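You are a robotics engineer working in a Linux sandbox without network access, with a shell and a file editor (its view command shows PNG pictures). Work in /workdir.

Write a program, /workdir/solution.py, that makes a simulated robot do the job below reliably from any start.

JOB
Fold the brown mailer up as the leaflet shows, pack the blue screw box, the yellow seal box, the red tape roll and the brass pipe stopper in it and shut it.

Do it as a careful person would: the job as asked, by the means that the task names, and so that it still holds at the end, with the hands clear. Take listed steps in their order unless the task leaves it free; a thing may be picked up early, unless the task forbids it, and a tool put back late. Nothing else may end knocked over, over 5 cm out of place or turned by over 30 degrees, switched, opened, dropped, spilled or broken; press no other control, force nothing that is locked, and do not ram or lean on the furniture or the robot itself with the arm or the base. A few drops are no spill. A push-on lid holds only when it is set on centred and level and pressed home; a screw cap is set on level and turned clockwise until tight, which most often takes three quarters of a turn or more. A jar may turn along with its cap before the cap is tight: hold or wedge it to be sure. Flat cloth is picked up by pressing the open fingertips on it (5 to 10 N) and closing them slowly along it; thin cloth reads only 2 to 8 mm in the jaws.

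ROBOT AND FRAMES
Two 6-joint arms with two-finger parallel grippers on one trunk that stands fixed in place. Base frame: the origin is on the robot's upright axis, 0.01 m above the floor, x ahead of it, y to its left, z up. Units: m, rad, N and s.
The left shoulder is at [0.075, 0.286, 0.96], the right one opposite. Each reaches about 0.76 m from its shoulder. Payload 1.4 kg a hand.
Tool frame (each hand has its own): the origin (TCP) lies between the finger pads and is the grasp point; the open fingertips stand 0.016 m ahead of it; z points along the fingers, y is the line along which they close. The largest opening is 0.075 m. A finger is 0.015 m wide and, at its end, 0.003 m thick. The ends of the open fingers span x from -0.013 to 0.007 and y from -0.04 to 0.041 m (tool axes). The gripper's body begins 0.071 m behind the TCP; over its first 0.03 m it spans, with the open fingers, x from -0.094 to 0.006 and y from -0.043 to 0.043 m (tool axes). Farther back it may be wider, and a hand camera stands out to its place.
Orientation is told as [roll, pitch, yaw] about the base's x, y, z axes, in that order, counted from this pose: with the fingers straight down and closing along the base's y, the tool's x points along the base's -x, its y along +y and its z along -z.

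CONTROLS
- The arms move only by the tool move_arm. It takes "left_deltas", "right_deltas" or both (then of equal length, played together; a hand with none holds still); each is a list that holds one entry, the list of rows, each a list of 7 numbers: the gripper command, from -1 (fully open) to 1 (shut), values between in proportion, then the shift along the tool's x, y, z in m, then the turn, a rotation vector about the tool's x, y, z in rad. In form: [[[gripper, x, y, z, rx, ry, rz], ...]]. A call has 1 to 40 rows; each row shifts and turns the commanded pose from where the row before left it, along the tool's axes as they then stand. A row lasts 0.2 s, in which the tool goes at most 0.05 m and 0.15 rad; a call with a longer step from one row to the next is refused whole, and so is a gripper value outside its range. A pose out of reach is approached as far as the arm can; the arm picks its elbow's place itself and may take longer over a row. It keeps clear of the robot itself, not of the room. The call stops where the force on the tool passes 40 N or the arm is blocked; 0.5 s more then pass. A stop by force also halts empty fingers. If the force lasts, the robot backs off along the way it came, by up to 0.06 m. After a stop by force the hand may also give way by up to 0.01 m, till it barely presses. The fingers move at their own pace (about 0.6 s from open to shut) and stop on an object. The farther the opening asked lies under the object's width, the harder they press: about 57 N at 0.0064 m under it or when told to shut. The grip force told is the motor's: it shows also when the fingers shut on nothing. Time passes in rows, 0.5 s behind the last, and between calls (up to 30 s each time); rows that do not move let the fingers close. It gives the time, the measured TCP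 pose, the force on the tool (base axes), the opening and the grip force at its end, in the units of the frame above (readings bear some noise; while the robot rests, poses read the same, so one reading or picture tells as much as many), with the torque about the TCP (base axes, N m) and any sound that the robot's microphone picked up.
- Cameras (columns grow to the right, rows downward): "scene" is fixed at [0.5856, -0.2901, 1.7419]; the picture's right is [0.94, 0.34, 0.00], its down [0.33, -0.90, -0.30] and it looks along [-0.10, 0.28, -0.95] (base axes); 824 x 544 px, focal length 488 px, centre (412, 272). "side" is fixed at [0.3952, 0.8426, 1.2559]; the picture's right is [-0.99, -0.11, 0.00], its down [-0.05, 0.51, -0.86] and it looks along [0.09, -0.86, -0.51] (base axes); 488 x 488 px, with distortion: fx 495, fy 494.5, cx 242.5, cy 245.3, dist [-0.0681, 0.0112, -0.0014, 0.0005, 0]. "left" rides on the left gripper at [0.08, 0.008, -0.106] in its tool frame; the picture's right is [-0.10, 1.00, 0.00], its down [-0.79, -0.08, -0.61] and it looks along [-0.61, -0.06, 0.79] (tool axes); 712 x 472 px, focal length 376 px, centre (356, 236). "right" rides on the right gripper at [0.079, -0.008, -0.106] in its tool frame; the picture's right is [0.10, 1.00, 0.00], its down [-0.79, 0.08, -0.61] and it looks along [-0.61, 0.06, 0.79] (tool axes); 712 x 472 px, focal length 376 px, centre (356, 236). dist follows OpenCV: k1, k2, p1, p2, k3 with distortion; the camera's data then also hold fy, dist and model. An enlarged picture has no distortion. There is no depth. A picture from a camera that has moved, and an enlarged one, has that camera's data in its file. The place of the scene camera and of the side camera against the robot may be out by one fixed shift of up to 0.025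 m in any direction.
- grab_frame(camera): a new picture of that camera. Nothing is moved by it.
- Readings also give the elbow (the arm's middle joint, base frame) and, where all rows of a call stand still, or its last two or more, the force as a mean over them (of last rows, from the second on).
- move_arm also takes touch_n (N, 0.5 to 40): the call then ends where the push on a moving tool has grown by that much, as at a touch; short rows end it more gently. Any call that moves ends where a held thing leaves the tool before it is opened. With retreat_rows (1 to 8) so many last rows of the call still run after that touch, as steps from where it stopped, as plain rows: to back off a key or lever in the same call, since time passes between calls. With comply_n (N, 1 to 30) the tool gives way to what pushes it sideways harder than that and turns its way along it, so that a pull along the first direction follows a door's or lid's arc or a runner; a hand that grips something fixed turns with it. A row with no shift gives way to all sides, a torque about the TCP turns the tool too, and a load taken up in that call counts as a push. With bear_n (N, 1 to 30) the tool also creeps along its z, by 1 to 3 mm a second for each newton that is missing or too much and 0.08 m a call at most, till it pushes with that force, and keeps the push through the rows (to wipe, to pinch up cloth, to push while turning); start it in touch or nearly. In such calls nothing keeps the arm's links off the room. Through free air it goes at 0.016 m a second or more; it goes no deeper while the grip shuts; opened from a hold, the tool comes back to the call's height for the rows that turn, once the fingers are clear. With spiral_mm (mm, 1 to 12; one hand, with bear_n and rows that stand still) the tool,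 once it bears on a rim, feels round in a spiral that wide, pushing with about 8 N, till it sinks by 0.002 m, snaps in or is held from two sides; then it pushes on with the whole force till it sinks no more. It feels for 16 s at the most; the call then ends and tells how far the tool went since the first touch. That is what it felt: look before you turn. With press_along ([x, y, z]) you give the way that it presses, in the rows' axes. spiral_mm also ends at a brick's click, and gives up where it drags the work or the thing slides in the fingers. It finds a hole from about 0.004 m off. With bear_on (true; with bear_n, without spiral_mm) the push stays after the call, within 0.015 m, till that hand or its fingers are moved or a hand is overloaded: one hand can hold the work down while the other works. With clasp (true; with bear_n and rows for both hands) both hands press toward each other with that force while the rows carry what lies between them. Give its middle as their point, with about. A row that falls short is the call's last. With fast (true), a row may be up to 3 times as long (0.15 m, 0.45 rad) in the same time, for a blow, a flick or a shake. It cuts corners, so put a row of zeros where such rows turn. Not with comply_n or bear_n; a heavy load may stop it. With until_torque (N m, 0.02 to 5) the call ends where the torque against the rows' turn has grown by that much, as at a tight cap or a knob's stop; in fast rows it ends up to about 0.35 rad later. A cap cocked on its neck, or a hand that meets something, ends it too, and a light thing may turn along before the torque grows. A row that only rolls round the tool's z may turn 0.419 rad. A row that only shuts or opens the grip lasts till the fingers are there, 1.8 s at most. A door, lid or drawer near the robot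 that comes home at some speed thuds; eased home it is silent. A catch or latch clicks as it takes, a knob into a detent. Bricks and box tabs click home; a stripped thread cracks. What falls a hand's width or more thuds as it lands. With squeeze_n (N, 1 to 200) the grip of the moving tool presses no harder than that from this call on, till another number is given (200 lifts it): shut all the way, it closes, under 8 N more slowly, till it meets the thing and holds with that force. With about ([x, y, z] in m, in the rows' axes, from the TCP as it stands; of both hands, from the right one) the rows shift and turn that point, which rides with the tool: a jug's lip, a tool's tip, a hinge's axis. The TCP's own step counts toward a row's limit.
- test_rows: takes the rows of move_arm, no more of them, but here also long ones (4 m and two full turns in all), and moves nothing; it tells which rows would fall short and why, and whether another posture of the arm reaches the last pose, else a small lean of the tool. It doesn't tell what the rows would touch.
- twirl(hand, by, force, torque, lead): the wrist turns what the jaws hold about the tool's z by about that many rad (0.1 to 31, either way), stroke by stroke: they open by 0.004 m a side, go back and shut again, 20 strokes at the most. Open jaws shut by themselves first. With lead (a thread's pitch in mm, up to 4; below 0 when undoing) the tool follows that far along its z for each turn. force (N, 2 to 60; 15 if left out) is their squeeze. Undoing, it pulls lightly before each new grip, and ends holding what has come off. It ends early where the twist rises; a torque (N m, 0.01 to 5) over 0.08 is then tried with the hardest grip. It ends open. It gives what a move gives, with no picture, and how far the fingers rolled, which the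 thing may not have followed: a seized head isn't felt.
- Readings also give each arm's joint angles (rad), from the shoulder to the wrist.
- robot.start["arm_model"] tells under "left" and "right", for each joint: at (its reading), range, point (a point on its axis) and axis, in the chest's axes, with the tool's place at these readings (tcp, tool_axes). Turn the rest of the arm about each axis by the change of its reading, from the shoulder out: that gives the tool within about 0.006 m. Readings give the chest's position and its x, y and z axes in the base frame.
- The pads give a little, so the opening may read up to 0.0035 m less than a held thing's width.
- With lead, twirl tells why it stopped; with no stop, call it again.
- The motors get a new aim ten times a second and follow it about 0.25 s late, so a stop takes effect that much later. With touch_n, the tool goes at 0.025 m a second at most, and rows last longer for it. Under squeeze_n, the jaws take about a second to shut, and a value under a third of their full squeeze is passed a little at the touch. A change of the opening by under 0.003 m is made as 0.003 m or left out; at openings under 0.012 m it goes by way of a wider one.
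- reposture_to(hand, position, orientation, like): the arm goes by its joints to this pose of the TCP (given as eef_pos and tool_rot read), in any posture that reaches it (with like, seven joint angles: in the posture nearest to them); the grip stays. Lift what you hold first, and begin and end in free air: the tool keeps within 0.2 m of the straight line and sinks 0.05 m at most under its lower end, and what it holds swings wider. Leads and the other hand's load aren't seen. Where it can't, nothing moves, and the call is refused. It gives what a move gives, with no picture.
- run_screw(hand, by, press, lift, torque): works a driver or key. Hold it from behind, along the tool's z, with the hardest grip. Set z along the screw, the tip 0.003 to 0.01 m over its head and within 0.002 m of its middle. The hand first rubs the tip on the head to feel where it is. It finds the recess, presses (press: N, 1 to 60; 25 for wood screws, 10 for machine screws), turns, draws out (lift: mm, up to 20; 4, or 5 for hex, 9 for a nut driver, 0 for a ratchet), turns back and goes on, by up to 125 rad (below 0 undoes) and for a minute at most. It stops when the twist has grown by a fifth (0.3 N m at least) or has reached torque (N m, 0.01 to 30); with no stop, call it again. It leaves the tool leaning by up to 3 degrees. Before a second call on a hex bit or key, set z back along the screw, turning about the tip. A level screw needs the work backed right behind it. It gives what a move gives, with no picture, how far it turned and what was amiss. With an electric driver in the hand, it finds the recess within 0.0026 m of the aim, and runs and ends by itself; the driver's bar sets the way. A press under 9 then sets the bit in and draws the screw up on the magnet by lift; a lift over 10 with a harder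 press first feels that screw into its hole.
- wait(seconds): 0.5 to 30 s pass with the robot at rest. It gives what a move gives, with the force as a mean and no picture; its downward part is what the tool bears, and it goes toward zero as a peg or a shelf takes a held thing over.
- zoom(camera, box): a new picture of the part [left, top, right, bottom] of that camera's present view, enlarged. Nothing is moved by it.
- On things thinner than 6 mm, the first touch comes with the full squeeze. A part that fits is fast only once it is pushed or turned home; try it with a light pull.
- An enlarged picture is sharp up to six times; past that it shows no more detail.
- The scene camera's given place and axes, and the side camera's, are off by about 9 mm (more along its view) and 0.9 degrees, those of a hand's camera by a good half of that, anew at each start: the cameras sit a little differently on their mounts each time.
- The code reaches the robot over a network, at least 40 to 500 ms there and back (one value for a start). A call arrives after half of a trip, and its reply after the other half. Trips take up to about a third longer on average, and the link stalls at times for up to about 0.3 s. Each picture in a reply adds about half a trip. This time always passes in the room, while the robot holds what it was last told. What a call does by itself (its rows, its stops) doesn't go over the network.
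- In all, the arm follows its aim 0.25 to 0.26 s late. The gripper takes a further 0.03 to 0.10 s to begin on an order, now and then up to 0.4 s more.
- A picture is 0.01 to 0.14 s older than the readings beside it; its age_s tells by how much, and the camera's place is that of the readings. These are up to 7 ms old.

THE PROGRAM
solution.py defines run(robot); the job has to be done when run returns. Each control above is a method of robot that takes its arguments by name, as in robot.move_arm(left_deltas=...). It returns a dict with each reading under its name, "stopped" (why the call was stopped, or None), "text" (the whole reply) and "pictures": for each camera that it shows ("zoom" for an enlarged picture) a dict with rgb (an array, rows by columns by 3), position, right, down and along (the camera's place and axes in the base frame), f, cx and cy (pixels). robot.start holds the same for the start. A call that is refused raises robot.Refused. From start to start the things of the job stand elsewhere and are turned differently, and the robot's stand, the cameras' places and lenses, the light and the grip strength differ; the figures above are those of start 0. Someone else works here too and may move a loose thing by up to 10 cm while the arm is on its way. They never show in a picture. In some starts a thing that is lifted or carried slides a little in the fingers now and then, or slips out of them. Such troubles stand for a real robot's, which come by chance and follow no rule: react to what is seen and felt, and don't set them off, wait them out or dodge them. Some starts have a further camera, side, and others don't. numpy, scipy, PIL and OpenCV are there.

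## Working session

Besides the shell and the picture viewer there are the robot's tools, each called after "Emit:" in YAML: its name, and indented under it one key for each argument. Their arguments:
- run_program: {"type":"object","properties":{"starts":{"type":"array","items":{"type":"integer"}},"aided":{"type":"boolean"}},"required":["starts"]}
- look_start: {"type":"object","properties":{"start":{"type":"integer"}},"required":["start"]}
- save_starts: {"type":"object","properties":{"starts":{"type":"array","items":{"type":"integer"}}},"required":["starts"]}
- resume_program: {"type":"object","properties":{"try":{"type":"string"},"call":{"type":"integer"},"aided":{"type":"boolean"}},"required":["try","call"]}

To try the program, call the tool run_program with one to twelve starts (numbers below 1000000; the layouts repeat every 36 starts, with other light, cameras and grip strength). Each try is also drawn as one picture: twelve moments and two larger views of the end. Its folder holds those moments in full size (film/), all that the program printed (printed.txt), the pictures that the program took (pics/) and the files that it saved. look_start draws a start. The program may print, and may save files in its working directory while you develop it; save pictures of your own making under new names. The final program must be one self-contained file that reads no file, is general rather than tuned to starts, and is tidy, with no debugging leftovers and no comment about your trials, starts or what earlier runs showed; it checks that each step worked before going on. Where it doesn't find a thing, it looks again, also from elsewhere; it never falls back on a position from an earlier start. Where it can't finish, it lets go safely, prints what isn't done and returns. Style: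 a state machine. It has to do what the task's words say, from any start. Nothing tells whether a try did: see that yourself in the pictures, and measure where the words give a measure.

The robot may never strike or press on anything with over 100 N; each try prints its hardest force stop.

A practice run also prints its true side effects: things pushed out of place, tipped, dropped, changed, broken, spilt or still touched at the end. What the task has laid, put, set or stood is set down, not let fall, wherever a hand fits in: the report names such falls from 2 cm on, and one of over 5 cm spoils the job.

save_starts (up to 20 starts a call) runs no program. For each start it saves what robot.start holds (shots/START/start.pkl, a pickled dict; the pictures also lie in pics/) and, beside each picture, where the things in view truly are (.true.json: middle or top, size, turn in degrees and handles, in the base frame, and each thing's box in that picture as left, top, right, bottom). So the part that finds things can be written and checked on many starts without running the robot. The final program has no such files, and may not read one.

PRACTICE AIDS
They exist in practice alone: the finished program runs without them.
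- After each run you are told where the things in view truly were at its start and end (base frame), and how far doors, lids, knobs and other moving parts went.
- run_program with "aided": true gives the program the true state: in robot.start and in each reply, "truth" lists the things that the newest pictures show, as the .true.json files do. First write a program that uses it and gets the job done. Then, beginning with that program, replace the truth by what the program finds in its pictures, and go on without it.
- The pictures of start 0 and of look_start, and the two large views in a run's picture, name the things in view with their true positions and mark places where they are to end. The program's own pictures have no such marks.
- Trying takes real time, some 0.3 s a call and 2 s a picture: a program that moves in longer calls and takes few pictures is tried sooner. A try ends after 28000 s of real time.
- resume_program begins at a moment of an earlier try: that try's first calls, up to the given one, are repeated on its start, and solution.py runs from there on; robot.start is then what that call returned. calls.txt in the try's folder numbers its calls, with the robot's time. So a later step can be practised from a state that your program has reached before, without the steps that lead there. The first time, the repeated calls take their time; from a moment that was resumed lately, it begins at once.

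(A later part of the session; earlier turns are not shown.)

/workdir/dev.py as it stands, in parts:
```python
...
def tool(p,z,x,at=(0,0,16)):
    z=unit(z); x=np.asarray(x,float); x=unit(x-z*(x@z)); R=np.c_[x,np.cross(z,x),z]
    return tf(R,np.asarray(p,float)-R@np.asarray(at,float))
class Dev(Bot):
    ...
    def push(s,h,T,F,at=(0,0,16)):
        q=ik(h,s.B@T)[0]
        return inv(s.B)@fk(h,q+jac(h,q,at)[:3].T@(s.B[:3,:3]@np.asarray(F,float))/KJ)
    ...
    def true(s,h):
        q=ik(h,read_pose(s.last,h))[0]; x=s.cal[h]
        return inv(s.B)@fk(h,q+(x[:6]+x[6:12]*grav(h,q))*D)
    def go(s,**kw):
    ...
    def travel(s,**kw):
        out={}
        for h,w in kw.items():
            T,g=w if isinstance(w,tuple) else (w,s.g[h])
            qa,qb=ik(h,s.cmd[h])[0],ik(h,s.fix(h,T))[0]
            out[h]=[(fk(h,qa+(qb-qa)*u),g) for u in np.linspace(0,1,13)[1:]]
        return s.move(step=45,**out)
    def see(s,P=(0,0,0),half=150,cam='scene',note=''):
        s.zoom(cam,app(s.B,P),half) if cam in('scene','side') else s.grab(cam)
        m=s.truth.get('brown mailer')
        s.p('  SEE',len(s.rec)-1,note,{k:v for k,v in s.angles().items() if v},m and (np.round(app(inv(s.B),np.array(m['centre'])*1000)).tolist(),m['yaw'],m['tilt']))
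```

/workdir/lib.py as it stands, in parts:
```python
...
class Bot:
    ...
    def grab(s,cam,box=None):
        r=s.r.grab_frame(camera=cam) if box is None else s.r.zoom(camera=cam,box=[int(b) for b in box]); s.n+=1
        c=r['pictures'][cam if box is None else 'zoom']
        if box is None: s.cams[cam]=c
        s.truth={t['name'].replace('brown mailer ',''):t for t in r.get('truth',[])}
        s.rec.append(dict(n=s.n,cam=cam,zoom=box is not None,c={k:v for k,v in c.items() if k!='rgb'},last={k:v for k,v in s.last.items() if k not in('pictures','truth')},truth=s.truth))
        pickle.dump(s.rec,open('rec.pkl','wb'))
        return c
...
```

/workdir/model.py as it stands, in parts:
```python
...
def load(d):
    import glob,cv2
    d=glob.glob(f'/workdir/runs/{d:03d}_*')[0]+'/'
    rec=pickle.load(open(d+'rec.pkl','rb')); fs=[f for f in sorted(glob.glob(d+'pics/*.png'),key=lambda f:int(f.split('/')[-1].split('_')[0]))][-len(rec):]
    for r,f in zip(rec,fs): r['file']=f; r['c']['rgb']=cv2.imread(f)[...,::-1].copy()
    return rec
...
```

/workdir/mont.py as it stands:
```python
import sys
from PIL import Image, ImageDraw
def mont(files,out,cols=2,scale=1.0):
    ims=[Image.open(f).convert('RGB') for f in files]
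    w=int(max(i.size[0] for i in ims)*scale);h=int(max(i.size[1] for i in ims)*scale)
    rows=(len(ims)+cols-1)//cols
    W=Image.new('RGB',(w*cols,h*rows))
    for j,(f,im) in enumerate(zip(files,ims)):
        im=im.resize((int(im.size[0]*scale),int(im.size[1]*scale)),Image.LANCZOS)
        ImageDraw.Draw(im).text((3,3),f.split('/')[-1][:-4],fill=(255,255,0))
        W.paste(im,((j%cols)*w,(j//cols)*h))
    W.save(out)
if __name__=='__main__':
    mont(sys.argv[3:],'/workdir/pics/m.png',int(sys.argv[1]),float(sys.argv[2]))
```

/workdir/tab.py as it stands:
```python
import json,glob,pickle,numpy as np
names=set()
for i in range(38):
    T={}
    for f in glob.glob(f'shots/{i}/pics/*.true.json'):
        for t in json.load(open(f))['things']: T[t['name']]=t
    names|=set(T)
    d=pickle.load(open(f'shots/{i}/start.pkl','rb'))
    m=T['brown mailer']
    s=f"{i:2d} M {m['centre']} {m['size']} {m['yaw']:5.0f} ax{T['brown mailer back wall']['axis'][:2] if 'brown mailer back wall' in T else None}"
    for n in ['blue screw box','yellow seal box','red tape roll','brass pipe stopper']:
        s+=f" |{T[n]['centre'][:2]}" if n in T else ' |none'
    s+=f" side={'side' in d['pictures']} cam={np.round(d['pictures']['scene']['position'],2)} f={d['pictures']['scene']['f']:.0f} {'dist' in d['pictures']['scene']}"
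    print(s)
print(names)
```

```bash
cd /workdir && cat model.py && cat solution.py && cat dry.py && cat lg v.py
```

```text
from lib import *
TH=2.8
def mir(P): return [(-x,y) for x,y in P][::-1]
def sym(P): return P+mir(P)
def flip(P): return [(x,-y) for x,y in P][::-1]
EAR=[(90,59.5),(138,59.5),(142,63.5),(142,102.7),(117.8,116.8),(90,118.7)]
OUTER=[(93.2,-56.5),(97,-57.7),(158.2,-57.7),(158.2,57.7),(97,57.7),(93.2,56.5)]
TOP=[(158.2,-53.7),(165.2,-53.5),(165.2,53.5),(158.2,53.7)]
INNER=[(165.2,-53.5),(227,-50.7),(227,-40.5),(230.5,-38),(230.5,-21),(227,-18.5),(227,18.5),(230.5,21),(230.5,38),(227,40.5),(227,50.7),(165.2,53.5)]
WING=[(82,123.7),(91,125),(100,128.5),(109.5,135),(119,144),(128.5,156),(137.7,170.5),(137.7,204.5),(82,224)]
PANELS={'base':(None,None,None,sym([(93.2,-56.5),(93.2,56.5)])),
 'fw':('base',(0,-56.5),(-1,0),sym([(4,-110.8),(8,-113.5),(11,-120.7),(90,-120.7),(90,-56.5)])),
 'bw':('base',(0,56.5),(1,0),sym([(90,56.5),(90,121.5)])),
 'l':('bw',(0,121.5),(1,0),sym([(82,121.5),(82,231.3)])),
 'tf':('l',(0,231.3),(1,0),sym([(77.3,231.3),(77.3,269),(75.7,277),(71.4,283.4),(65,287.8),(57,289.3)]))}
for s,m,k in (('r',lambda P:P,1),('l',mir,-1)):
    PANELS[s+'fe']=('fw',(90*k,0),(0,-k),m(flip(EAR)))
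    PANELS[s+'be']=('bw',(90*k,0),(0,-k),m(EAR))
    PANELS[s+'ow']=('base',(93.2*k,0),(0,-k),m(OUTER))
    PANELS[s+'wt']=(s+'ow',(158.2*k,0),(0,-k),m(TOP))
    PANELS[s+'iw']=(s+'wt',(165.2*k,0),(0,-k),m(INNER))
    PANELS[s+'lw']=('l',(82*k,0),(0,-k),m(WING))
def frames(ang):
    F={}
    for n,(par,pv,ax,poly) in PANELS.items():
        if par is None: F[n]=np.eye(4); continue
        R=rot([*ax,0],ang.get(n,0)*D); p=np.array([*pv,0.]); F[n]=F[par]@tf(R,p-R@p)
    return F
def draw(im,c,B,ang={},T=None,col=(0,255,0)):
    import cv2
    F=frames(ang)
    for n,(_,_,_,poly) in PANELS.items():
        P=np.c_[np.array(poly,float),np.full(len(poly),TH/2)]
        P=np.concatenate([np.linspace(a,b,8) for a,b in zip(P,np.roll(P,-1,0))])
        uv,z=project(c,app(B@F[n],P),T)
        for i in range(len(P)-1):
            if z[i]>20 and z[i+1]>20: cv2.line(im,tuple(((uv[i]-.5)*8).astype(int)),tuple(((uv[i+1]-.5)*8).astype(int)),col,1,cv2.LINE_AA,3)
    return im
def load(d):
    import glob,cv2
    d=glob.glob(f'/workdir/runs/{d:03d}_*')[0]+'/'
    rec=pickle.load(open(d+'rec.pkl','rb')); fs=[f for f in sorted(glob.glob(d+'pics/*.png'),key=lambda f:int(f.split('/')[-1].split('_')[0]))][-len(rec):]
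    for r,f in zip(rec,fs): r['file']=f; r['c']['rgb']=cv2.imread(f)[...,::-1].copy()
    return rec
def sheet(ims,cols=3,scale=1.0,out='/workdir/pics/m.png',labels=None):
    import cv2
    h=int(max(i.shape[0] for i in ims)*scale);w=int(max(i.shape[1] for i in ims)*scale)
    W=np.zeros((h*((len(ims)+cols-1)//cols),w*cols,3),np.uint8)
    for j,im in enumerate(ims):
        im=cv2.resize(im,None,fx=scale,fy=scale,interpolation=cv2.INTER_AREA)[:h,:w].copy()
        cv2.putText(im,str(labels[j] if labels else j),(3,14),0,0.5,(255,255,0),1,cv2.LINE_AA)
        W[j//cols*h:j//cols*h+im.shape[0],j%cols*w:j%cols*w+im.shape[1]]=im
    cv2.imwrite(out,W[...,::-1])
import sys; sys.path.insert(0,'/workdir')
from dev import *
def run(robot):
    b=Dev(robot,33); h='left'
    # tilt a>0 lifts the front finger; pose given by the mid point of the tips
    def G(a,half,y0=-50,z=1.5):
        return tool([-50,y0-half*np.cos(a*D),z+half*np.sin(a*D)],[0,-np.sin(a*D),-np.cos(a*D)],[-1,0,0])
    b.travel(left=(G(-2.6,37.5,z=60),-1)); b.go(left=G(-2.6,37.5,z=8)); b.grab(h,[170,60,540,305])
    b.go(left=b.push(h,G(-2.6,37.5),[0,0,-6]),step=4); b.grab(h,[170,60,540,305])
    T=b.push(h,G(-2.6,37.5),[0,0,-6])
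    b.go(left=[(T,1-2*69/75)]*2); b.grab(h,[170,60,540,305]);  b.see((0,-60,0),120)
    b.go(left=[(T,1)]*4,squeeze_n=4); b.grab(h,[170,60,540,305]);  b.see((0,-60,0),120)
    for a in (2,6,10,15,20,30,40):
        w=b.last['left_width']*1000
        b.go(left=b.push(h,G(a,w/2,-87.5+w/2),[0,0,-6],(0,w/2,16)),step=4,rs=0.04); b.grab(h,[170,60,540,305]); b.see((0,-60,0),120,note=str(a))
    b.go(left=[(b.push(h,G(a,w/2,-87.5+w/2),[0,0,-2],(0,w/2,16)),-1)]*3); b.go(left=G(a,37.5,z=60)); b.see((0,-60,0),120,note='off')
import sys,os,runpy; sys.path.insert(0,'/workdir')
from lib import *
class Fake:
    def __init__(s):
        s.start=pickle.load(open('/workdir/shots/33/start.pkl','rb')); s.start['pictures']['zoom']=s.start['pictures']['scene']; s.n=0
    def __getattr__(s,k):
        def f(**kw):
            s.n+=1; return s.start
        return f
os.makedirs('/tmp/dry',exist_ok=True); os.chdir('/tmp/dry')
f=Fake()
try: runpy.run_path('/workdir/solution.py')['run'](f); print('dry ok',f.n)
except Exception as e:
    import traceback; print('DRY FAIL',[(x.lineno) for x in traceback.extract_tb(e.__traceback__) if 'solution' in x.filename],repr(e))
#!/bin/sh
cat $(ls -d /workdir/runs/* | tail -1)/log.txt | sed -E 's/ +/ /g; s/ at \[[^]]*\]//; s/ w 0.0 [0-9.]+//; s/(err \[[^]]*\]) \[[^]]*\]/\1/' | cut -c1-${1:-200} | awk '/^[0-9]/{printf "\n"}{printf "%s",$0}'; echo
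import sys,glob
from model import *
a=sys.argv[1:]
k=int(sorted(glob.glob('/workdir/runs/*'))[-1].split('/')[-1][:3]) if a[0]=='-' else int(a[0])
rec=load(k); idx=eval(a[3],{'n':len(rec)}) if len(a)>3 else range(len(rec))
idx=[i%len(rec) for i in idx]
sheet([rec[i]['c']['rgb'] for i in idx],int(a[1]),float(a[2]),labels=idx)
```

View /workdir/start0/pics/000_scene.png

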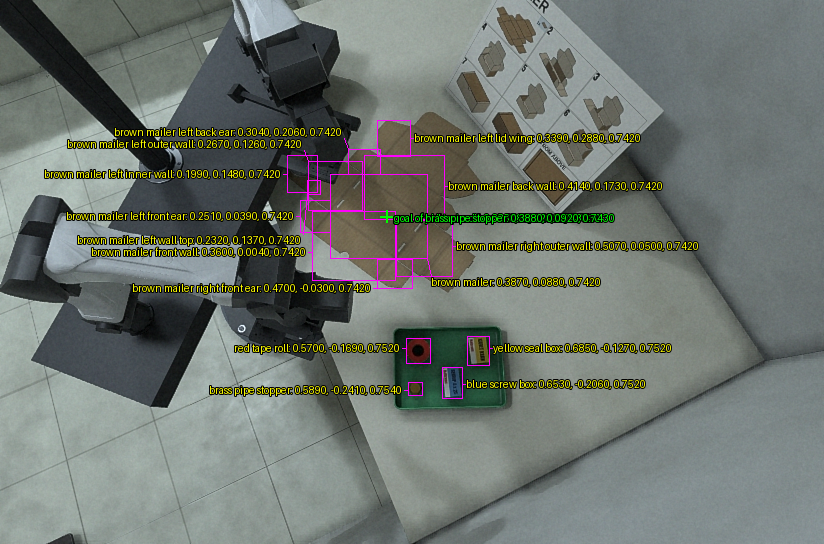

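```bash
cd /workdir && ls pics runs && python3 tab.py | head -45 && python3 -c "
import json
d=json.load(open('shots/33/pics/000_scene.true.json'))
for t in d['things'][:6]: print(t)
print([k for k in d])"
```

```text
pics:
blank.png
leaf.png
m.png
rect_raw.png
sheet0.png
sheet1.png
sheet2.png

runs:
003_start5
004_start0
005_start2
006_start33
007_start33
008_start33
009_start33
010_start33
011_start33
012_start33
013_start33
014_start33
015_start33
 0 M [0.387, 0.088, 0.742] [0.186, 0.113, 0.003]   -18 ax[0.95, -0.3] |[0.653, -0.206] |[0.685, -0.127] |[0.57, -0.169] |[0.589, -0.241] side=True cam=[ 0.59 -0.29  1.74] f=488 False
 1 M [0.246, 0.128, 0.754] [0.186, 0.113, 0.003]   -75 ax[0.27, -0.96] |[0.552, -0.145] |[0.592, -0.22] |[0.634, -0.105] |[0.567, -0.073] side=True cam=[0.9  0.11 1.63] f=623 False
 2 M [0.42, 0.111, 0.757] [0.186, 0.113, 0.003]   -30 ax[0.87, -0.5] |[0.725, -0.186] |[0.65, -0.148] |[0.681, -0.266] |[0.755, -0.254] side=True cam=[ 0.39 -0.01  1.8 ] f=602 False
 3 M [0.297, 0.175, 0.761] [0.186, 0.113, 0.003]   -25 ax[0.9, -0.43] |[0.579, -0.061] |[0.594, -0.144] |[0.67, -0.049] |[0.616, 0.003] side=True cam=[0.34 0.37 1.74] f=467 False
 4 M [0.328, 0.239, 0.758] [0.186, 0.113, 0.003]   -35 ax[0.82, -0.58] |[0.665, 0.049] |[0.731, 0.101] |[0.611, 0.122] |[0.592, 0.05] side=True cam=[ 0.15 -0.27  2.15] f=747 False
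 5 M [0.301, 0.061, 0.743] [0.186, 0.113, 0.003]   -64 ax[0.45, -0.89] |[0.519, -0.175] |[0.482, -0.25] |[0.6, -0.217] |[0.586, -0.144] side=True cam=[-0.02 -0.08  2.19] f=747 False
 6 M [0.324, 0.151, 0.749] [0.186, 0.113, 0.003]   -45 ax[0.7, -0.71] |[0.62, -0.127] |[0.553, -0.076] |[0.563, -0.198] |[0.637, -0.199] side=True cam=[ 0.09 -0.22  1.76] f=747 False
 7 M [0.343, 0.153, 0.761] [0.186, 0.113, 0.003]   -78 ax[0.21, -0.98] |[0.62, -0.083] |[0.593, -0.163] |[0.706, -0.115] |[0.682, -0.044] side=True cam=[0.58 0.24 1.74] f=517 False
 8 M [0.377, 0.176, 0.743] [0.186, 0.113, 0.003]   -23 ax[0.92, -0.39] |[0.57, -0.204] |[0.654, -0.203] |[0.572, -0.113] |[0.513, -0.158] side=True cam=[0.74 0.43 1.7 ] f=544 False
 9 M [0.34, 0.115, 0.743] [0.186, 0.113, 0.003]   -38 ax[0.79, -0.61] |[0.561, -0.103] |[0.577, -0.185] |[0.651, -0.088] |[0.596, -0.038] side=True cam=[ 0.22 -0.37  2.1 ] f=747 False
10 M [0.298, 0.148, 0.745] [0.186, 0.113, 0.003]   -59 ax[0.52, -0.86] |[0.659, -0.074] |[0.682, 0.006] |[0.572, -0.046] |[0.598, -0.116] side=True cam=[ 0.27 -0.2   2.08] f=747 False
11 M [0.287, 0.149, 0.757] [0.186, 0.113, 0.003]    -4 ax[1.0, -0.07] |[0.621, -0.153] |[0.689, -0.203] |[0.678, -0.082] |[0.603, -0.082] side=True cam=[ 0.16 -0.28  2.11] f=747 False
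12 M [0.326, 0.052, 0.759] [0.186, 0.113, 0.003]   -19 ax[0.95, -0.32] |[0.638, -0.144] |[0.566, -0.188] |[0.683, -0.223] |[0.711, -0.154] side=True cam=[ 0.49 -0.19  1.75] f=491 False
13 M [0.274, 0.173, 0.745] [0.186, 0.113, 0.003]   -40 ax[0.77, -0.64] |[0.659, -0.024] |[0.579, -0.052] |[0.685, -0.112] |[0.728, -0.05] side=True cam=[0.04 0.01 1.45] f=407 False
14 M [0.319, 0.146, 0.748] [0.186, 0.113, 0.003]   -68 ax[0.38, -0.92] |[0.603, -0.211] |[0.682, -0.241] |[0.639, -0.127] |[0.567, -0.146] side=True cam=[0.73 0.05 1.77] f=588 False
15 M [0.362, 0.045, 0.751] [0.186, 0.113, 0.003]   -73 ax[0.29, -0.96] |[0.676, -0.213] |[0.656, -0.131] |[0.586, -0.231] |[0.643, -0.279] side=True cam=[ 0.36 -0.46  2.01] f=685 False
16 M [0.356, 0.179, 0.745] [0.186, 0.113, 0.003]   -33 ax[0.84, -0.54] |[0.648, -0.071] |[0.733, -0.069] |[0.649, 0.02] |[0.59, -0.025] side=True cam=[ 0.41 -0.06  1.76] f=590 False
17 M [0.4, 0.046, 0.749] [0.186, 0.113, 0.003]   -78 ax[0.21, -0.98] |[0.754, -0.18] |[0.715, -0.106] |[0.672, -0.22] |[0.739, -0.252] side=True cam=[ 0.46 -0.23  1.7 ] f=493 False
18 M [0.334, 0.157, 0.754] [0.186, 0.113, 0.003]   -57 ax[0.55, -0.84] |[0.541, -0.129] |[0.569, -0.209] |[0.628, -0.102] |[0.566, -0.06] side=True cam=[ 0.1  -0.18  1.78] f=705 False
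19 M [0.297, 0.177, 0.752] [0.186, 0.113, 0.003]   -34 ax[0.83, -0.56] |[0.648, -0.022] |[0.578, -0.07] |[0.697, -0.099] |[0.721, -0.029] side=True cam=[0.61 0.42 1.69] f=550 False
20 M [0.323, 0.13, 0.76] [0.186, 0.113, 0.003]   -52 ax[0.62, -0.79] |[0.643, -0.18] |[0.66, -0.098] |[0.554, -0.158] |[0.585, -0.226] side=True cam=[0.39 0.25 1.81] f=505 False
21 M [0.388, 0.072, 0.753] [0.186, 0.113, 0.003]   -29 ax[0.87, -0.49] |[0.659, -0.21] |[0.727, -0.259] |[0.714, -0.138] |[0.64, -0.139] side=True cam=[0.64 0.13 1.75] f=527 False
22 M [0.379, 0.079, 0.757] [0.186, 0.113, 0.003]   -75 ax[0.26, -0.96] |[0.622, -0.189] |[0.675, -0.124] |[0.553, -0.129] |[0.55, -0.204] side=True cam=[ 0.01 -0.33  2.09] f=747 False
23 M [0.334, 0.185, 0.744] [0.186, 0.113, 0.003]   -73 ax[0.29, -0.96] |[0.65, -0.122] |[0.672, -0.04] |[0.563, -0.095] |[0.59, -0.164] side=True cam=[ 0.33 -0.33  1.77] f=530 False
24 M [0.334, 0.247, 0.755] [0.186, 0.113, 0.003]   -66 ax[0.41, -0.91] |[0.651, 0.08] |[0.661, -0.003] |[0.742, 0.088] |[0.691, 0.142] side=True cam=[0.28 0.56 2.16] f=663 False
25 M [0.296, 0.097, 0.742] [0.186, 0.113, 0.003]   -51 ax[0.62, -0.78] |[0.569, -0.167] |[0.59, -0.249] |[0.658, -0.148] |[0.6, -0.1] side=True cam=[ 0.31 -0.37  2.05] f=637 False
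26 M [0.312, 0.154, 0.742] [0.186, 0.113, 0.003]   -12 ax[0.98, -0.21] |[0.633, -0.058] |[0.611, -0.139] |[0.72, -0.084] |[0.693, -0.015] side=True cam=[ 0.39 -0.23  1.74] f=522 False
27 M [0.438, -0.1, 0.752] [0.186, 0.113, 0.003]   -70 ax[0.35, -0.94] |[0.472, -0.546] |[0.546, -0.508] |[0.433, -0.464] |[0.4, -0.531] side=True cam=[ 0.57 -0.09  1.8 ] f=432 False
28 M [0.338, 0.215, 0.76] [0.186, 0.113, 0.003]   -26 ax[0.9, -0.43] |[0.598, -0.052] |[0.68, -0.069] |[0.619, 0.036] |[0.551, 0.005] side=True cam=[0.38 0.47 1.7 ] f=480 False
29 M [0.365, 0.048, 0.75] [0.186, 0.113, 0.003]   -21 ax[0.93, -0.36] |[0.683, -0.183] |[0.621, -0.127] |[0.619, -0.249] |[0.693, -0.256] side=True cam=[ 0.21 -0.13  2.11] f=747 False
30 M [0.319, 0.12, 0.748] [0.186, 0.113, 0.003]   -70 ax[0.34, -0.94] |[0.576, -0.108] |[0.656, -0.08] |[0.549, -0.021] |[0.507, -0.083] side=True cam=[ 0.44 -0.22  2.02] f=747 False
31 M [0.38, 0.208, 0.761] [0.186, 0.113, 0.003]   -88 ax[0.03, -1.0] |[0.632, -0.174] |[0.551, -0.15] |[0.603, -0.26] |[0.673, -0.235] side=True cam=[ 0.49 -0.09  1.85] f=443 False
32 M [0.244, 0.22, 0.753] [0.186, 0.113, 0.003]   -23 ax[0.92, -0.39] |[0.62, -0.013] |[0.672, 0.053] |[0.55, 0.046] |[0.548, -0.028] side=True cam=[ 0.28 -0.19  1.82] f=638 False
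33 M [0.355, 0.037, 0.753] [0.186, 0.113, 0.003]   -67 ax[0.39, -0.92] |[0.567, -0.235] |[0.546, -0.317] |[0.655, -0.261] |[0.627, -0.192] side=True cam=[ 0.53 -0.    1.76] f=519 False
34 M [0.306, 0.069, 0.761] [0.186, 0.113, 0.003]   -27 ax[0.89, -0.46] |[0.601, -0.21] |[0.676, -0.172] |[0.562, -0.128] |[0.529, -0.194] side=True cam=[0.83 0.29 1.66] f=534 False
35 M [0.268, 0.253, 0.748] [0.186, 0.113, 0.003]   -62 ax[0.47, -0.88] |[0.664, 0.053] |[0.586, 0.021] |[0.696, -0.033] |[0.734, 0.031] side=True cam=[ 0.17 -0.13  1.8 ] f=539 False
36 M [0.387, 0.088, 0.757] [0.186, 0.113, 0.003]   -18 ax[0.95, -0.3] |[0.653, -0.206] |[0.685, -0.127] |[0.57, -0.169] |[0.589, -0.241] side=True cam=[ 0.43 -0.16  1.8 ] f=447 False
37 M [0.246, 0.128, 0.746] [0.186, 0.113, 0.003]   -75 ax[0.27, -0.96] |[0.552, -0.145] |[0.592, -0.22] |[0.634, -0.105] |[0.567, -0.073] side=True cam=[0.91 0.03 1.56] f=607 False
{'yellow seal box', 'red tape roll', 'blue screw box', 'brown mailer front wall', 'brown mailer tuck flap', 'brown mailer back wall', 'brown mailer left wall top', 'brown mailer right back ear', 'brown mailer right wall top', 'brown mailer right outer wall', 'brown mailer right lid wing', 'brass pipe stopper', 'brown mailer left inner wall', 'brown mailer left back ear', 'brown mailer right front ear', 'brown mailer left lid wing', 'brown mailer', 'brown mailer right inner wall', 'brown mailer lid', 'brown mailer left front ear', 'brown mailer inside', 'brown mailer left outer wall'}
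{'name': 'brown mailer', 'centre': [0.355, 0.037, 0.753], 'size': [0.186, 0.113, 0.003], 'yaw': -67.0, 'tilt': 0, 'foot_top_z': [0.752, 0.755], 'box': [422, 224, 524, 299]}
{'name': 'blue screw box', 'centre': [0.567, -0.235, 0.764], 'size': [0.056, 0.032, 0.016], 'yaw': 122.0, 'tilt': 0, 'foot_top_z': [0.756, 0.772], 'box': [281, 266, 313, 284]}
{'name': 'brown mailer inside', 'top': [0.359, 0.039, 0.755], 'size': [0.142, 0.086], 'yaw': -67.0}
{'name': 'yellow seal box', 'centre': [0.546, -0.317, 0.764], 'size': [0.052, 0.036, 0.016], 'yaw': 122.0, 'tilt': 0, 'foot_top_z': [0.756, 0.772], 'box': [253, 233, 283, 253]}
{'name': 'red tape roll', 'centre': [0.655, -0.261, 0.764], 'size': [0.046, 0.048, 0.016], 'yaw': 118.0, 'tilt': 0, 'foot_top_z': [0.756, 0.772], 'box': [246, 293, 274, 318]}
{'name': 'brass pipe stopper', 'centre': [0.627, -0.192, 0.766], 'size': [0.029, 0.025, 0.02], 'yaw': 118.0, 'tilt': 0, 'foot_top_z': [0.756, 0.776], 'box': [291, 306, 306, 321]}
['time_s', 'things']
```

View /workdir/pics/leaf.png

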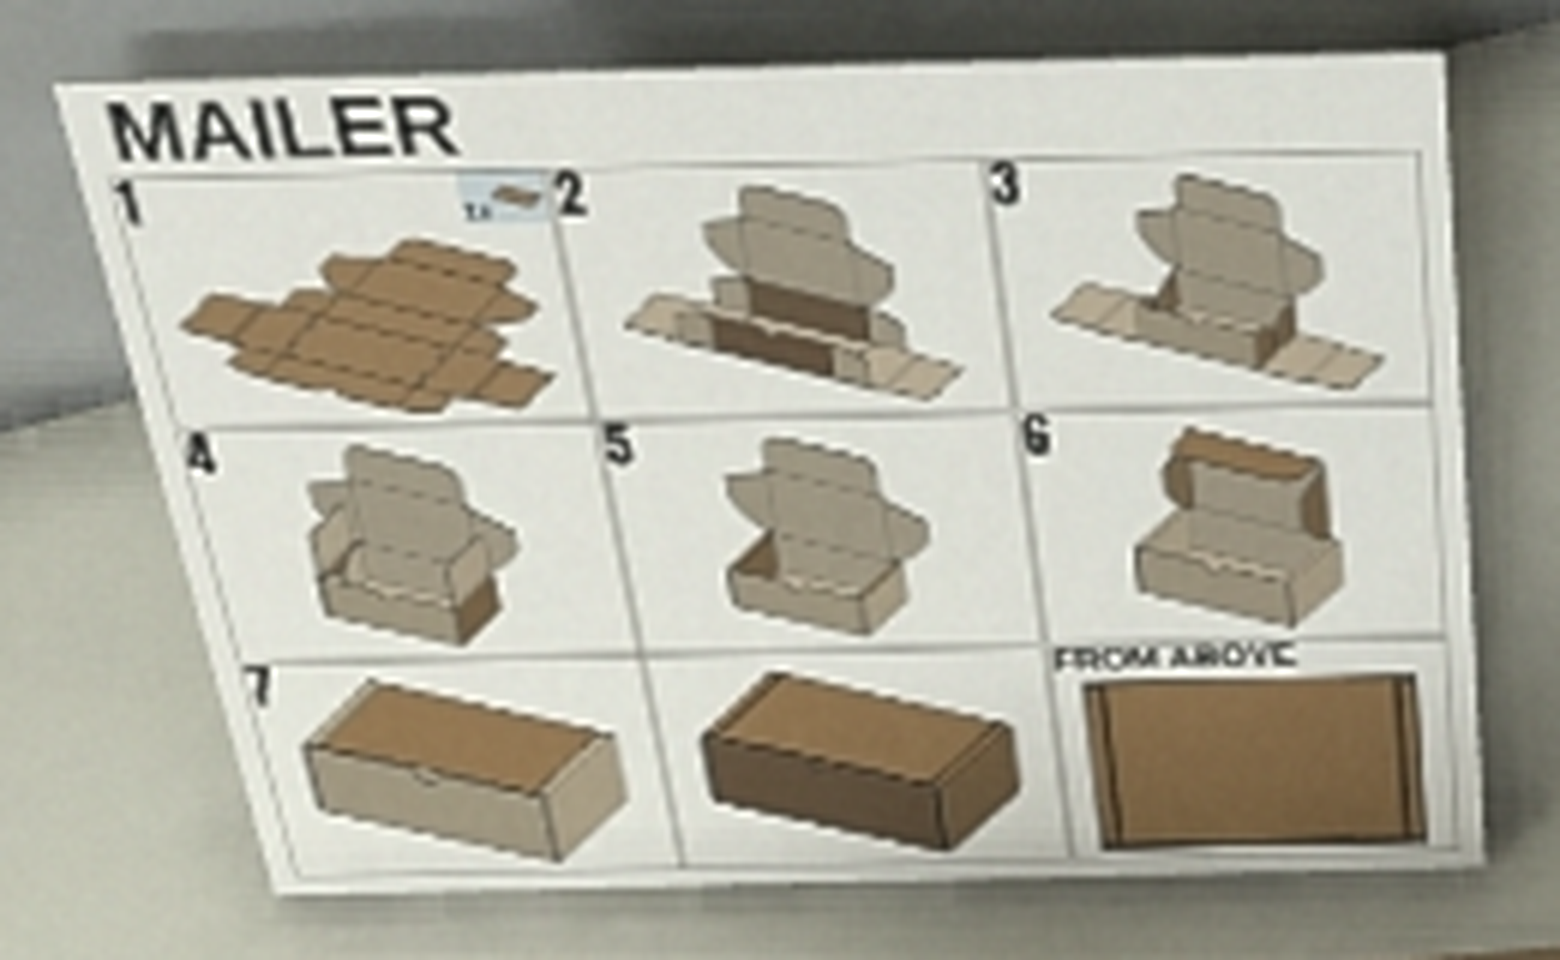

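View /workdir/pics/blank.png

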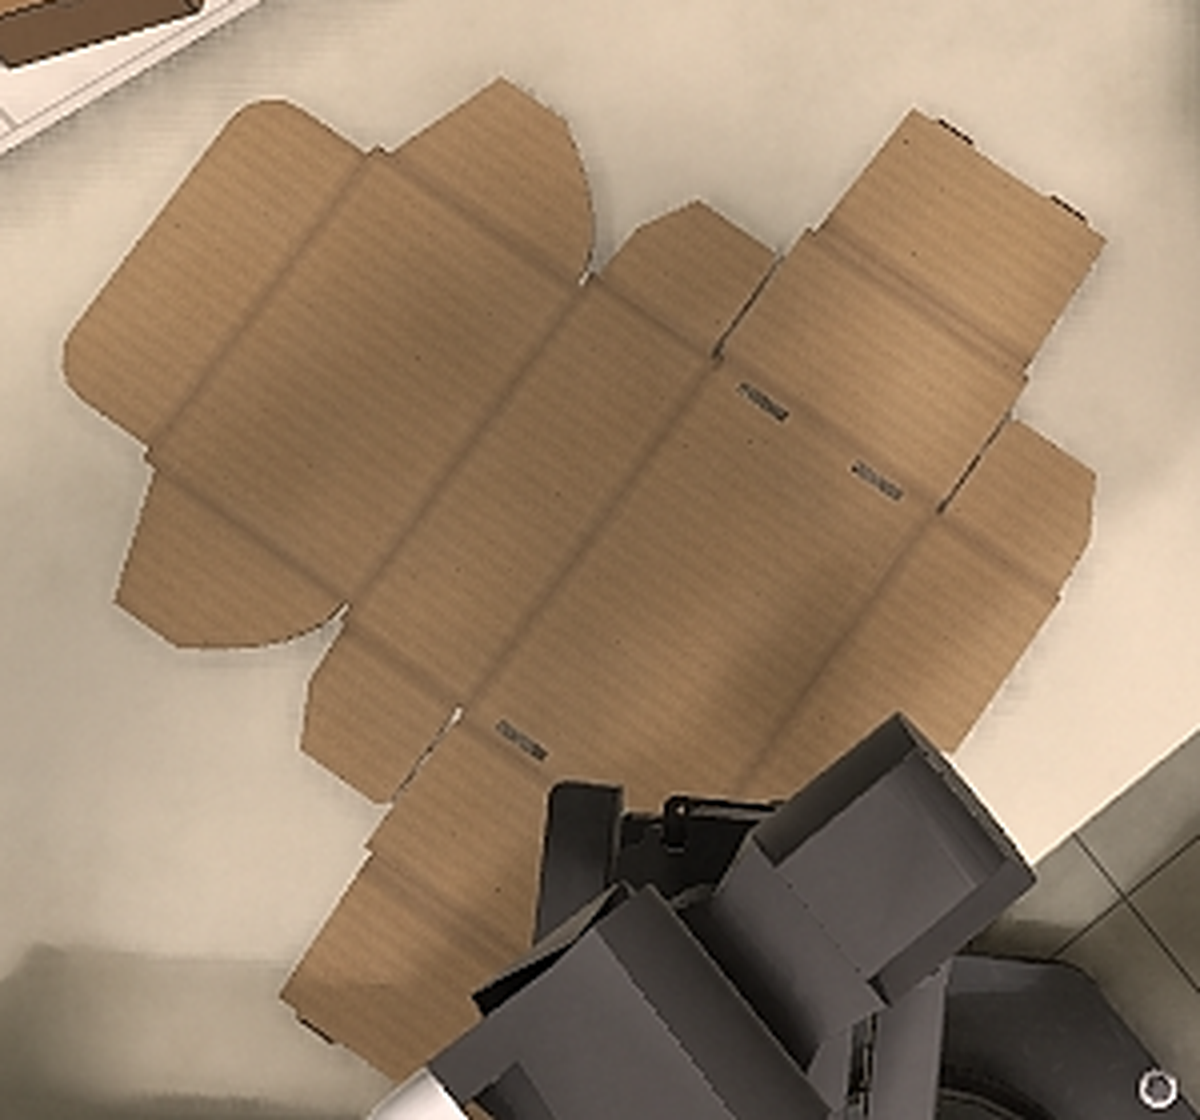

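```bash
cd /workdir && ls runs/004_start0/pics | head -40; ls runs/011_start33; cat pnp.py tips.py
```

```text
000_left.json
000_left.png
000_right.json
000_right.png
000_scene.json
000_scene.png
000_side.json
000_side.png
002_zoom.json
002_zoom.png
005_zoom.json
005_zoom.png
007_zoom.json
007_zoom.png
008_left.json
008_left.png
011_zoom.json
011_zoom.png
013_zoom.json
013_zoom.png
016_zoom.json
016_zoom.png
calls.txt
film
film.png
log.txt
pics
printed.txt
rec.pkl
solution.py
from model import *
import cv2
from scipy.optimize import least_squares
from scipy import ndimage as ni
np.set_printoptions(precision=1,suppress=True,linewidth=200)
half=[(4,-110.8),(8,-113.5),(11,-120.7),(90,-120.7),(90,-118.7),(117.8,-116.8),(142,-102.7),(142,-63.5),(142,-57.7),(158.2,-57.7),(158.2,-53.7),(227,-50.7),(227,50.7),(158.2,53.7),(158.2,57.7),(142,57.7),(142,63.5),(142,102.7),(117.8,116.8),(100,118),(100,128.5),(109.5,135),(119,144),(128.5,156),(137.7,170.5),(137.7,204.5),(82,224),(82,231.3),(77.3,231.3),(77.3,269),(75.7,277),(71.4,283.4),(65,287.8),(57,289.3)]
def samples(poly,sp=3,hole=False):
    P=np.array(poly,float);o=[];t=[]
    if hole:P=P[::-1]
    for a,b in zip(P,np.roll(P,-1,0)):
        L=np.linalg.norm(b-a)
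        if L<8: continue
        for u in np.arange(2,L-1.5,sp):
            q=a+(b-a)*u/L
            if abs(abs(q[0])-100)<.1 and 117<q[1]<129 or abs(q[0])>226 and 16<abs(q[1])<43: continue
            o.append([*q,TH/2]);t.append([*(b-a)/L,0])
    return np.array(o),np.array(t)
O,Tn=samples(sym(half))
SL=[samples([(x,y),(x+4.7,y),(x+4.7,y+23.6),(x,y+23.6)],hole=True) for x in(-88.7,84) for y in(-41.3,17.7)]
O2=np.concatenate([O]+[s[0] for s in SL]);T2=np.concatenate([Tn]+[s[1] for s in SL])
def feat(rgb):
    f=cv2.GaussianBlur(rgb.astype(np.float32),(0,0),0.7)
    lum=f.mean(-1); ch=np.log((f[...,0]+3)/(f[...,2]+3))
    m=(lum>90)&(ch<0.33)&(f.max(-1)<250); k=np.exp(np.median(ch[m])) if m.sum()>100 else 1.1
    dark=cv2.dilate(cv2.morphologyEx(((lum<85)&(ch<0.3)).astype(np.uint8),cv2.MORPH_OPEN,np.ones((7,7))),np.ones((7,7)))
    return f[...,0]-k*f[...,2],dark
def fit(c,B,T):
    v,dark=feat(c['rgb']); H,W=v.shape
    for it,(rg,w) in enumerate([(45,8),(30,6),(15,4),(8,3),(4,2),(3,2),(3,2)]):
        o,t=(O,Tn) if rg>5 else (O2,T2)
        P=app(B,o); uv,z=project(c,P,T); uv2,_=project(c,app(B,o+t),T); uv3,_=project(c,app(B,o+np.cross(t,[0,0,1])),T)
        d=uv2-uv; n=np.c_[-d[:,1],d[:,0]]; n/=np.linalg.norm(n,axis=1)[:,None]; n*=np.sign(((uv3-uv)*n).sum(1))[:,None]
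        ok=(z>30)&(uv[:,0]>3)&(uv[:,0]<W-3)&(uv[:,1]>3)&(uv[:,1]<H-3); P,uv,n=P[ok],uv[ok],n[ok]
        s=np.arange(-rg-2*w,rg+2*w+.1,0.5); G=(uv[:,None]+n[:,None]*s[None,:,None]-0.5).astype(np.float32)
        pr=cv2.remap(v,G[...,0],G[...,1],cv2.INTER_LINEAR,borderMode=cv2.BORDER_REPLICATE); dk=cv2.remap(dark,G[...,0],G[...,1],cv2.INTER_NEAREST,borderValue=1)
        g=-ni.gaussian_filter1d(pr,w,axis=1,order=1)*w*2.5; g[dk>0]=0; g[:,np.abs(s)>rg]=0
        j=g.argmax(1); i=np.arange(len(j)); ok=(g[i,j]>12)&(g[i,j-1]>0)&(g[i,j+1]>0)
        off=s[j]+0.25*(g[i,j-1]-g[i,j+1])/np.minimum(g[i,j-1]-2*g[i,j]+g[i,j+1],-1e-6)
        tg=(uv+n*off[:,None])[ok];P=P[ok];n=n[ok]
        mk=lambda x:T@tf(rm(x[:3]*D),x[3:])
        f=lambda x:np.r_[((project(c,P,mk(x))[0]-tg)*n).sum(1),x[3:]*rg/10]
        r=least_squares(f,np.zeros(6),loss='cauchy',f_scale=rg/6); T=mk(r.x)
    return T,len(P),np.median(np.abs(r.fun))
if __name__=='__main__':
    import sys,glob
    k=int(sys.argv[1]); rec=load(k); B=np.load(glob.glob(f'runs/{k:03d}_*/B.npy')[0]); out=[];ims=[]
    for r in rec:
        if r['cam'] in('left','right') and not r['zoom']:
            c=r['c']; C=cam_pose(c); T,n,e=fit(c,B,C); M=read_pose(r['last'],r['cam']); Mt=T@inv(C)@M
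            E=inv(M)@Mt
            print(r['cam'][0],n,round(e,2),'q',joints(r['last'],r['cam'])/D,'world dp',Mt[:3,3]-M[:3,3],'rot',rv(Mt[:3,:3]@M[:3,:3].T)/D,'tool',E[:3,3],rv(E[:3,:3])/D, (inv(M)@C)[:3,3])
            out.append((r['cam'],joints(r['last'],r['cam']),M,C,T,n,e)); ims.append(draw(c['rgb'].copy(),c,B,T=T))
    pickle.dump(out,open(f'pnp{k}.pkl','wb')); sheet(ims[::4],3,0.6)
from model import *
import cv2
from scipy import ndimage as ni
np.set_printoptions(precision=2,suppress=True,linewidth=200)
MOUNT={'left':tf(rm([-0.4972,-0.5479,1.6009]),[80,6.44,-105.77]),'right':tf(rm([-0.5338,-0.4842,1.4151]),[79.09,-7.46,-106.48])}
def apex(c,uv):
    x0,y0=int(uv[0])-36,int(uv[1])-36
    f=cv2.GaussianBlur(c['rgb'][y0:y0+84,x0:x0+72,0].astype(np.float32),(0,0),0.6)
    f=cv2.resize(f,None,fx=4,fy=4,interpolation=cv2.INTER_CUBIC)
    lo=np.percentile(f[-40:],10); hi=np.median(f[:120]); th=lo+0.4*(hi-lo)
    for it in range(3):
        lab,n=ni.label(cv2.morphologyEx((f<th).astype(np.uint8),cv2.MORPH_OPEN,cv2.getStructuringElement(cv2.MORPH_ELLIPSE,(13,13))))
        cnt=np.bincount(lab[-1],minlength=2); cnt[0]=0
        if not cnt.any(): return None
        ys,xs=np.nonzero(lab==cnt.argmax()); top=ys.min()
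        if top<8: return None
        k=ys<top+14; x=xs[k].mean(); xi=int(x)
        lo=np.median(f[ys[ys<top+50],xs[ys<top+50]]); hi=np.median(f[max(0,top-24):top-6,max(0,xi-24):xi+24]); th=(lo+hi)/2
    if hi<1.5*lo or np.ptp(xs[k])>44: return None
    return np.array([x0+(x+.5)/4,y0+np.sort(ys)[12]/4])
def tip_mid(h,c,width=75):
    X=MOUNT[h]; P=np.array([[5,-39.,16],[5,39,16]]); uv,_=project(c,P,X)
    a=[apex(c,u) for u in uv]
    if a[0] is None or a[1] is None: return None
    d=[X[:3,:3]@[(u[0]-c['cx'])/c['f'],(u[1]-c['cy'])/c['f'],1] for u in a]
    s=np.linalg.lstsq(np.c_[-d[0],d[1]],[0,width+3,0],rcond=None)[0]
    return X[:3,3]+(d[0]*s[0]+d[1]*s[1])/2
if __name__=='__main__':
  for h in ('left','right'):
    o=[]
    for s in range(38):
        d=pickle.load(open(f'shots/{s}/start.pkl','rb')); m=tip_mid(h,d['pictures'][h])
        if m is not None: o.append(m)
    o=np.array(o); print(h,len(o),np.mean(o,0),np.median(o,0),o.std(0))
    print(np.array([m for r in load(5) if r['cam']==h and not r['zoom'] and (m:=tip_mid(h,r['c'])) is not None]).T)
```

```bash
cd /workdir && python3 mont.py 3 0.6 runs/004_start0/pics/*zoom.png
```

```text
(no output)
```

View /workdir/pics/m.png

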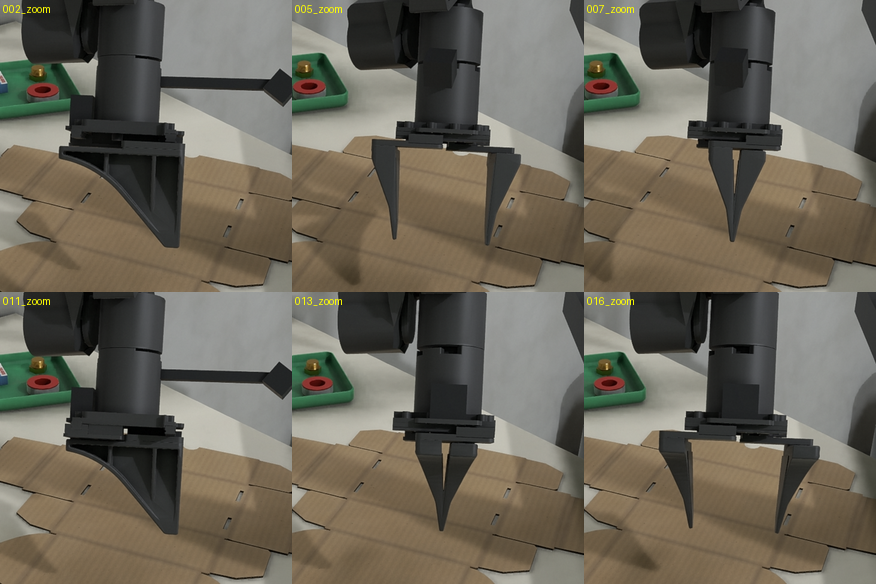

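```bash
cd /workdir && for k in 009 010 011; do echo "== $k"; cat runs/${k}_start33/solution.py; done; cat runs/015_start33/log.txt | sed -E 's/ +/ /g; s/ at \[[^]]*\]//' | cut -c1-160
```

```text
== 009
import sys; sys.path.insert(0,'/workdir')
from dev import *
def run(robot):
    b=Dev(robot,33)
    L=lambda z:tool([-20,0,z],[0.3,0,-1],[-1,-.4,0])
    t=40*D
    R=lambda x,z,t=t:tool([x,0,z],[-np.sin(t),0.0,-np.cos(t)],[0,-1,0])
    A=lambda r,a,t=t:R(93.2+r*np.cos(a*D),r*np.sin(a*D)-1,t)
    b.go(left=[(L(120),1),L(10)],right=[(R(240,70),1),R(240,10)])
    b.go(left=L(-4),right=R(238,-2))
    b.go(right=R(225,-2),step=4)
    for a in (3,6,10,15):
        b.go(right=A(131.5,a),step=4); b.grab('right',[120,40,590,350]); b.see((150,0,0),100)
    b.go(right=A(145,15),step=4);  b.see((150,0,0),100,'side')
    robot.wait(seconds=5); b.see((150,0,0),100,'side')
== 010
import sys; sys.path.insert(0,'/workdir')
from dev import *
def run(robot):
    b=Dev(robot,33)
    L=lambda z:tool([-20,0,z],[0.3,0,-1],[-1,-.4,0])
    b.go(left=[(L(120),1),L(10),L(-4)])
    for name,t,xd,g,at in [('closed flat 0',0,[0,-1,0],1,(0,2,16)),('closed flat 12',12,[0,-1,0],1,(0,2,16)),('edge 0',0,[-1,0,0],1,(6,0,16)),('edge -10',-10,[-1,0,0],1,(6,0,16)),('open 15',15,[0,-1,0],-1,(0,-38,16)),('open 40',40,[0,-1,0],-1,(0,-38,16)),('open 60',60,[0,-1,0],0,(0,-19.5,16))]:
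        R=lambda x,z:tool([x,0,z],[-np.sin(t*D),0.0,-np.cos(t*D)],xd,at)
        A=lambda r,a:R(93.2+r*np.cos(a*D),r*np.sin(a*D)-2)
        b.go(right=[(R(245,50),g),R(240,10)])
        b.go(right=[R(236,-3),R(220,-3)],step=4); b.see((200,0,0),60,note=name+' push')
        b.go(right=[A(127,a) for a in (1,2,3,4,5,6)],step=4); b.grab('right'); b.see((200,0,0),60,note=name+' lift')
        b.go(right=[A(150,6)],step=8); b.see((200,0,0),60,note=name+' off')
== 011
import sys; sys.path.insert(0,'/workdir')
from dev import *
def run(robot):
    b=Dev(robot,33)
    L=lambda z:tool([-75,35,z],[0.6,0,-1],[-1,0,0],(5,0,16))
    b.go(left=[(L(120),1),L(10),L(-4)])
    t=10
    R=lambda y,z:tool([55,y,z],[0,np.sin(t*D),-np.cos(t*D)],[1,0,0])
    A=lambda r,a,o=0:R(-56.5-r*np.cos(a*D)-o*np.sin(a*D),r*np.sin(a*D)-o*np.cos(a*D))
    b.go(right=[(R(-135,100),1),R(-132,10)])
    b.go(right=[R(-130,-3),R(-113,-3)],step=4)
    b.go(right=[A(56,a,3) for a in range(3,46,3)],step=5); b.grab('right'); b.see((0,-60,0),120,note='45')
    b.go(right=[A(54,a,4) for a in range(48,91,6)],step=8); b.grab('right'); b.see((0,-60,0),120,note='90')
    for top in (90,120,140,160,175):
        b.go(right=[A(52,a,4) for a in range(90,top+1,5)],step=8); b.see((0,-60,0),120,note=f'held {top}')
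        b.go(right=[A(52,a,4) for a in range(top,89,-10)]+[R(-135,50)]); b.see((0,-60,0),120,note='off')
        robot.wait(seconds=10); b.see((0,-60,0),120,note='10s')
    robot.wait(seconds=30); b.see((0,-60,0),120,note='30s')
    b.go(left=L(50)); b.see((0,-60,0),120,note='free'); b.grab('right'); b.grab('left')
1 l 9.8 err [ 2. -1. 2.2] [-0.4 0.1 0.2] F [1.0, -0.1, 0.2] w 0.0749 0.1 
2 l 11.0 err [ 1.8 -0.9 2. ] [-0.3 0.1 0.1] F [-0.9, 0.2, 0.8] w 0.0749 0.1 
 tip [-48.5 -86.3 8.2]
4 l 12.4 err [ 2.1 -0. 4.9] [ 0.3 -0.1 -0. ] F [0.0, 0.5, 7.5] w 0.0749 0.0 
 tip [-47.2 -86.7 0.5]
6 l 13.6 err [2.1 0.2 5. ] [0.1 0.1 0.2] F [-0.2, -1.0, 9.5] w 0.0695 3.4 
 tip [-47.4 -86.7 0.6]
 SEE 3 {} ([0.0, 0.0, 0.0], -67.0, 0)
9 l 20.2 err [1.9 0.2 4.8] [0.1 0.2 0.2] F [0.0, -2.4, 8.0] w 0.0695 3.4 
 tip [-47.4 -86.9 0.4]
 SEE 5 {} ([0.0, 0.0, 0.0], -67.0, 0)
12 l 21.7 err [3.6 0.4 4.3] [ 0.4 -0.7 0.3] F [-1.0, -0.3, 4.4] w 0.0695 3.2 
 tip [-47.2 -86.9 2.8]
 SEE 7 2 {'fw': 4} ([0.0, 0.0, 0.0], -67.0, 0)
15 l 23.7 err [4.7 1. 3.9] [ 0.5 -0.6 0.5] F [0.9, -0.8, 6.6] w 0.0566 0.0 
 tip [-47. -84.2 4.8]
 SEE 9 6 {} ([-0.0, -3.0, 0.0], -67.0, 0)
18 l 25.2 err [4.3 1.3 3.1] [ 0.6 -0.7 0.2] F [1.2, 2.3, 3.6] w 0.0353 0.1 
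 tip [-46.8 -82.2 5. ]
 SEE 11 10 {} ([-0.0, -6.0, 0.0], -67.0, 0)
21 l 26.6 err [2.9 0.7 2.8] [ 0.2 -0.4 0.4] F [1.0, 0.7, 5.2] w 0.0122 0.1 
 tip [-45.8 -81. 3.5]
 SEE 13 15 {} ([-0.0, -8.0, 0.0], -66.0, 0)
24 l 28.0 err [1.2 1. 4.9] [0.2 0.4 0.3] F [0.9, -0.1, 6.1] w 0.0008 0.1 
 tip [-46. -80.1 1.9]
 SEE 15 20 {} ([-1.0, -9.0, 0.0], -66.0, 0)
27 l 29.7 err [-2.1 0.6 9.1] [0.5 1.2 1. ] F [1.4, 1.0, 9.9] w 0.0004 0.0 
 tip [-45.7 -80.3 1.2]
 SEE 17 30 {} ([-1.0, -9.0, 0.0], -66.0, 0)
30 l 31.6 err [-4. 0.6 12.8] [0.9 2.4 1.4] F [2.4, 1.9, 10.2] w 0.0004 0.0 
 tip [-45.9 -80.1 1. ]
 SEE 19 40 {} ([-1.0, -9.0, 0.0], -66.0, 0)
33 l 33.7 err [-15.5 -9.8 27.9] [-1.2 7.5 4. ] F [2.3, -2.2, 19.1] w 0.0733 0.0 
 tip [ -44.5 -103.5 26. ]
34 l 34.9 err [ 1.9 -1.2 0.3] [-0.5 0.3 0.6] F [0.0, -0.7, -1.7] w 0.0749 0.2 
 tip [-48. -77.6 84.4]
 SEE 20 off {} ([-1.0, -8.0, 0.0], -67.0, 0)
```

```bash
cd /workdir && cat > solution.py <<'E'
import sys; sys.path.insert(0,'/workdir')
from dev import *
def run(robot):
    b=Dev(robot,33)
    L=lambda z:tool([-65,0,z],[0.5,0,-1],[-1,-.4,0])
    b.travel(left=(L(60),1)); b.go(left=[L(10),b.push('left',L(1.5),[0,0,-12])])
    R=lambda x,z,t=10:tool([x,0,z],[-np.sin(t*D),0.0,-np.cos(t*D)],[0,-1,0],(0,2,16))
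    A=lambda c,r,a,t=10,o=0:R(c+r*np.cos(a*D)+o*np.sin(a*D),r*np.sin(a*D)-o*np.cos(a*D),t)
    S=lambda n:b.see((130,0,30),110,note=n)
    b.travel(right=(R(245,50),1)); b.go(right=R(240,10))
    b.go(right=[R(236,-3),R(218,-3)],step=4)
    b.go(right=[A(125,91,a,10,3) for a in range(2,21,2)],step=4); b.grab('right'); S('20')
    b.go(right=[A(125,85,a,10,3) for a in range(22,33,2)],step=4); b.grab('right'); S('32')
    b.go(right=[R(170,42,25)],step=6); b.grab('right'); S('in')
    b.go(right=[A(93.2,55,45,35,2)],step=6); b.grab('right'); S('45')
    for top in (60,90,120,150):
        b.go(right=[A(93.2,55,a,35-max(0,a-110)*0.8,2) for a in range(45,top+1,15)],step=12); S(f'held {top}')
        b.go(right=[A(93.2,55,a,35-max(0,a-110)*0.8,2) for a in range(top,44,-15)]+[A(93.2,55,20,55,2)],step=12); S('off')
        robot.wait(seconds=10); S('10s')
    robot.wait(seconds=30); S('30s')
E
python3 dry.py
```

```text
dry ok 43
```

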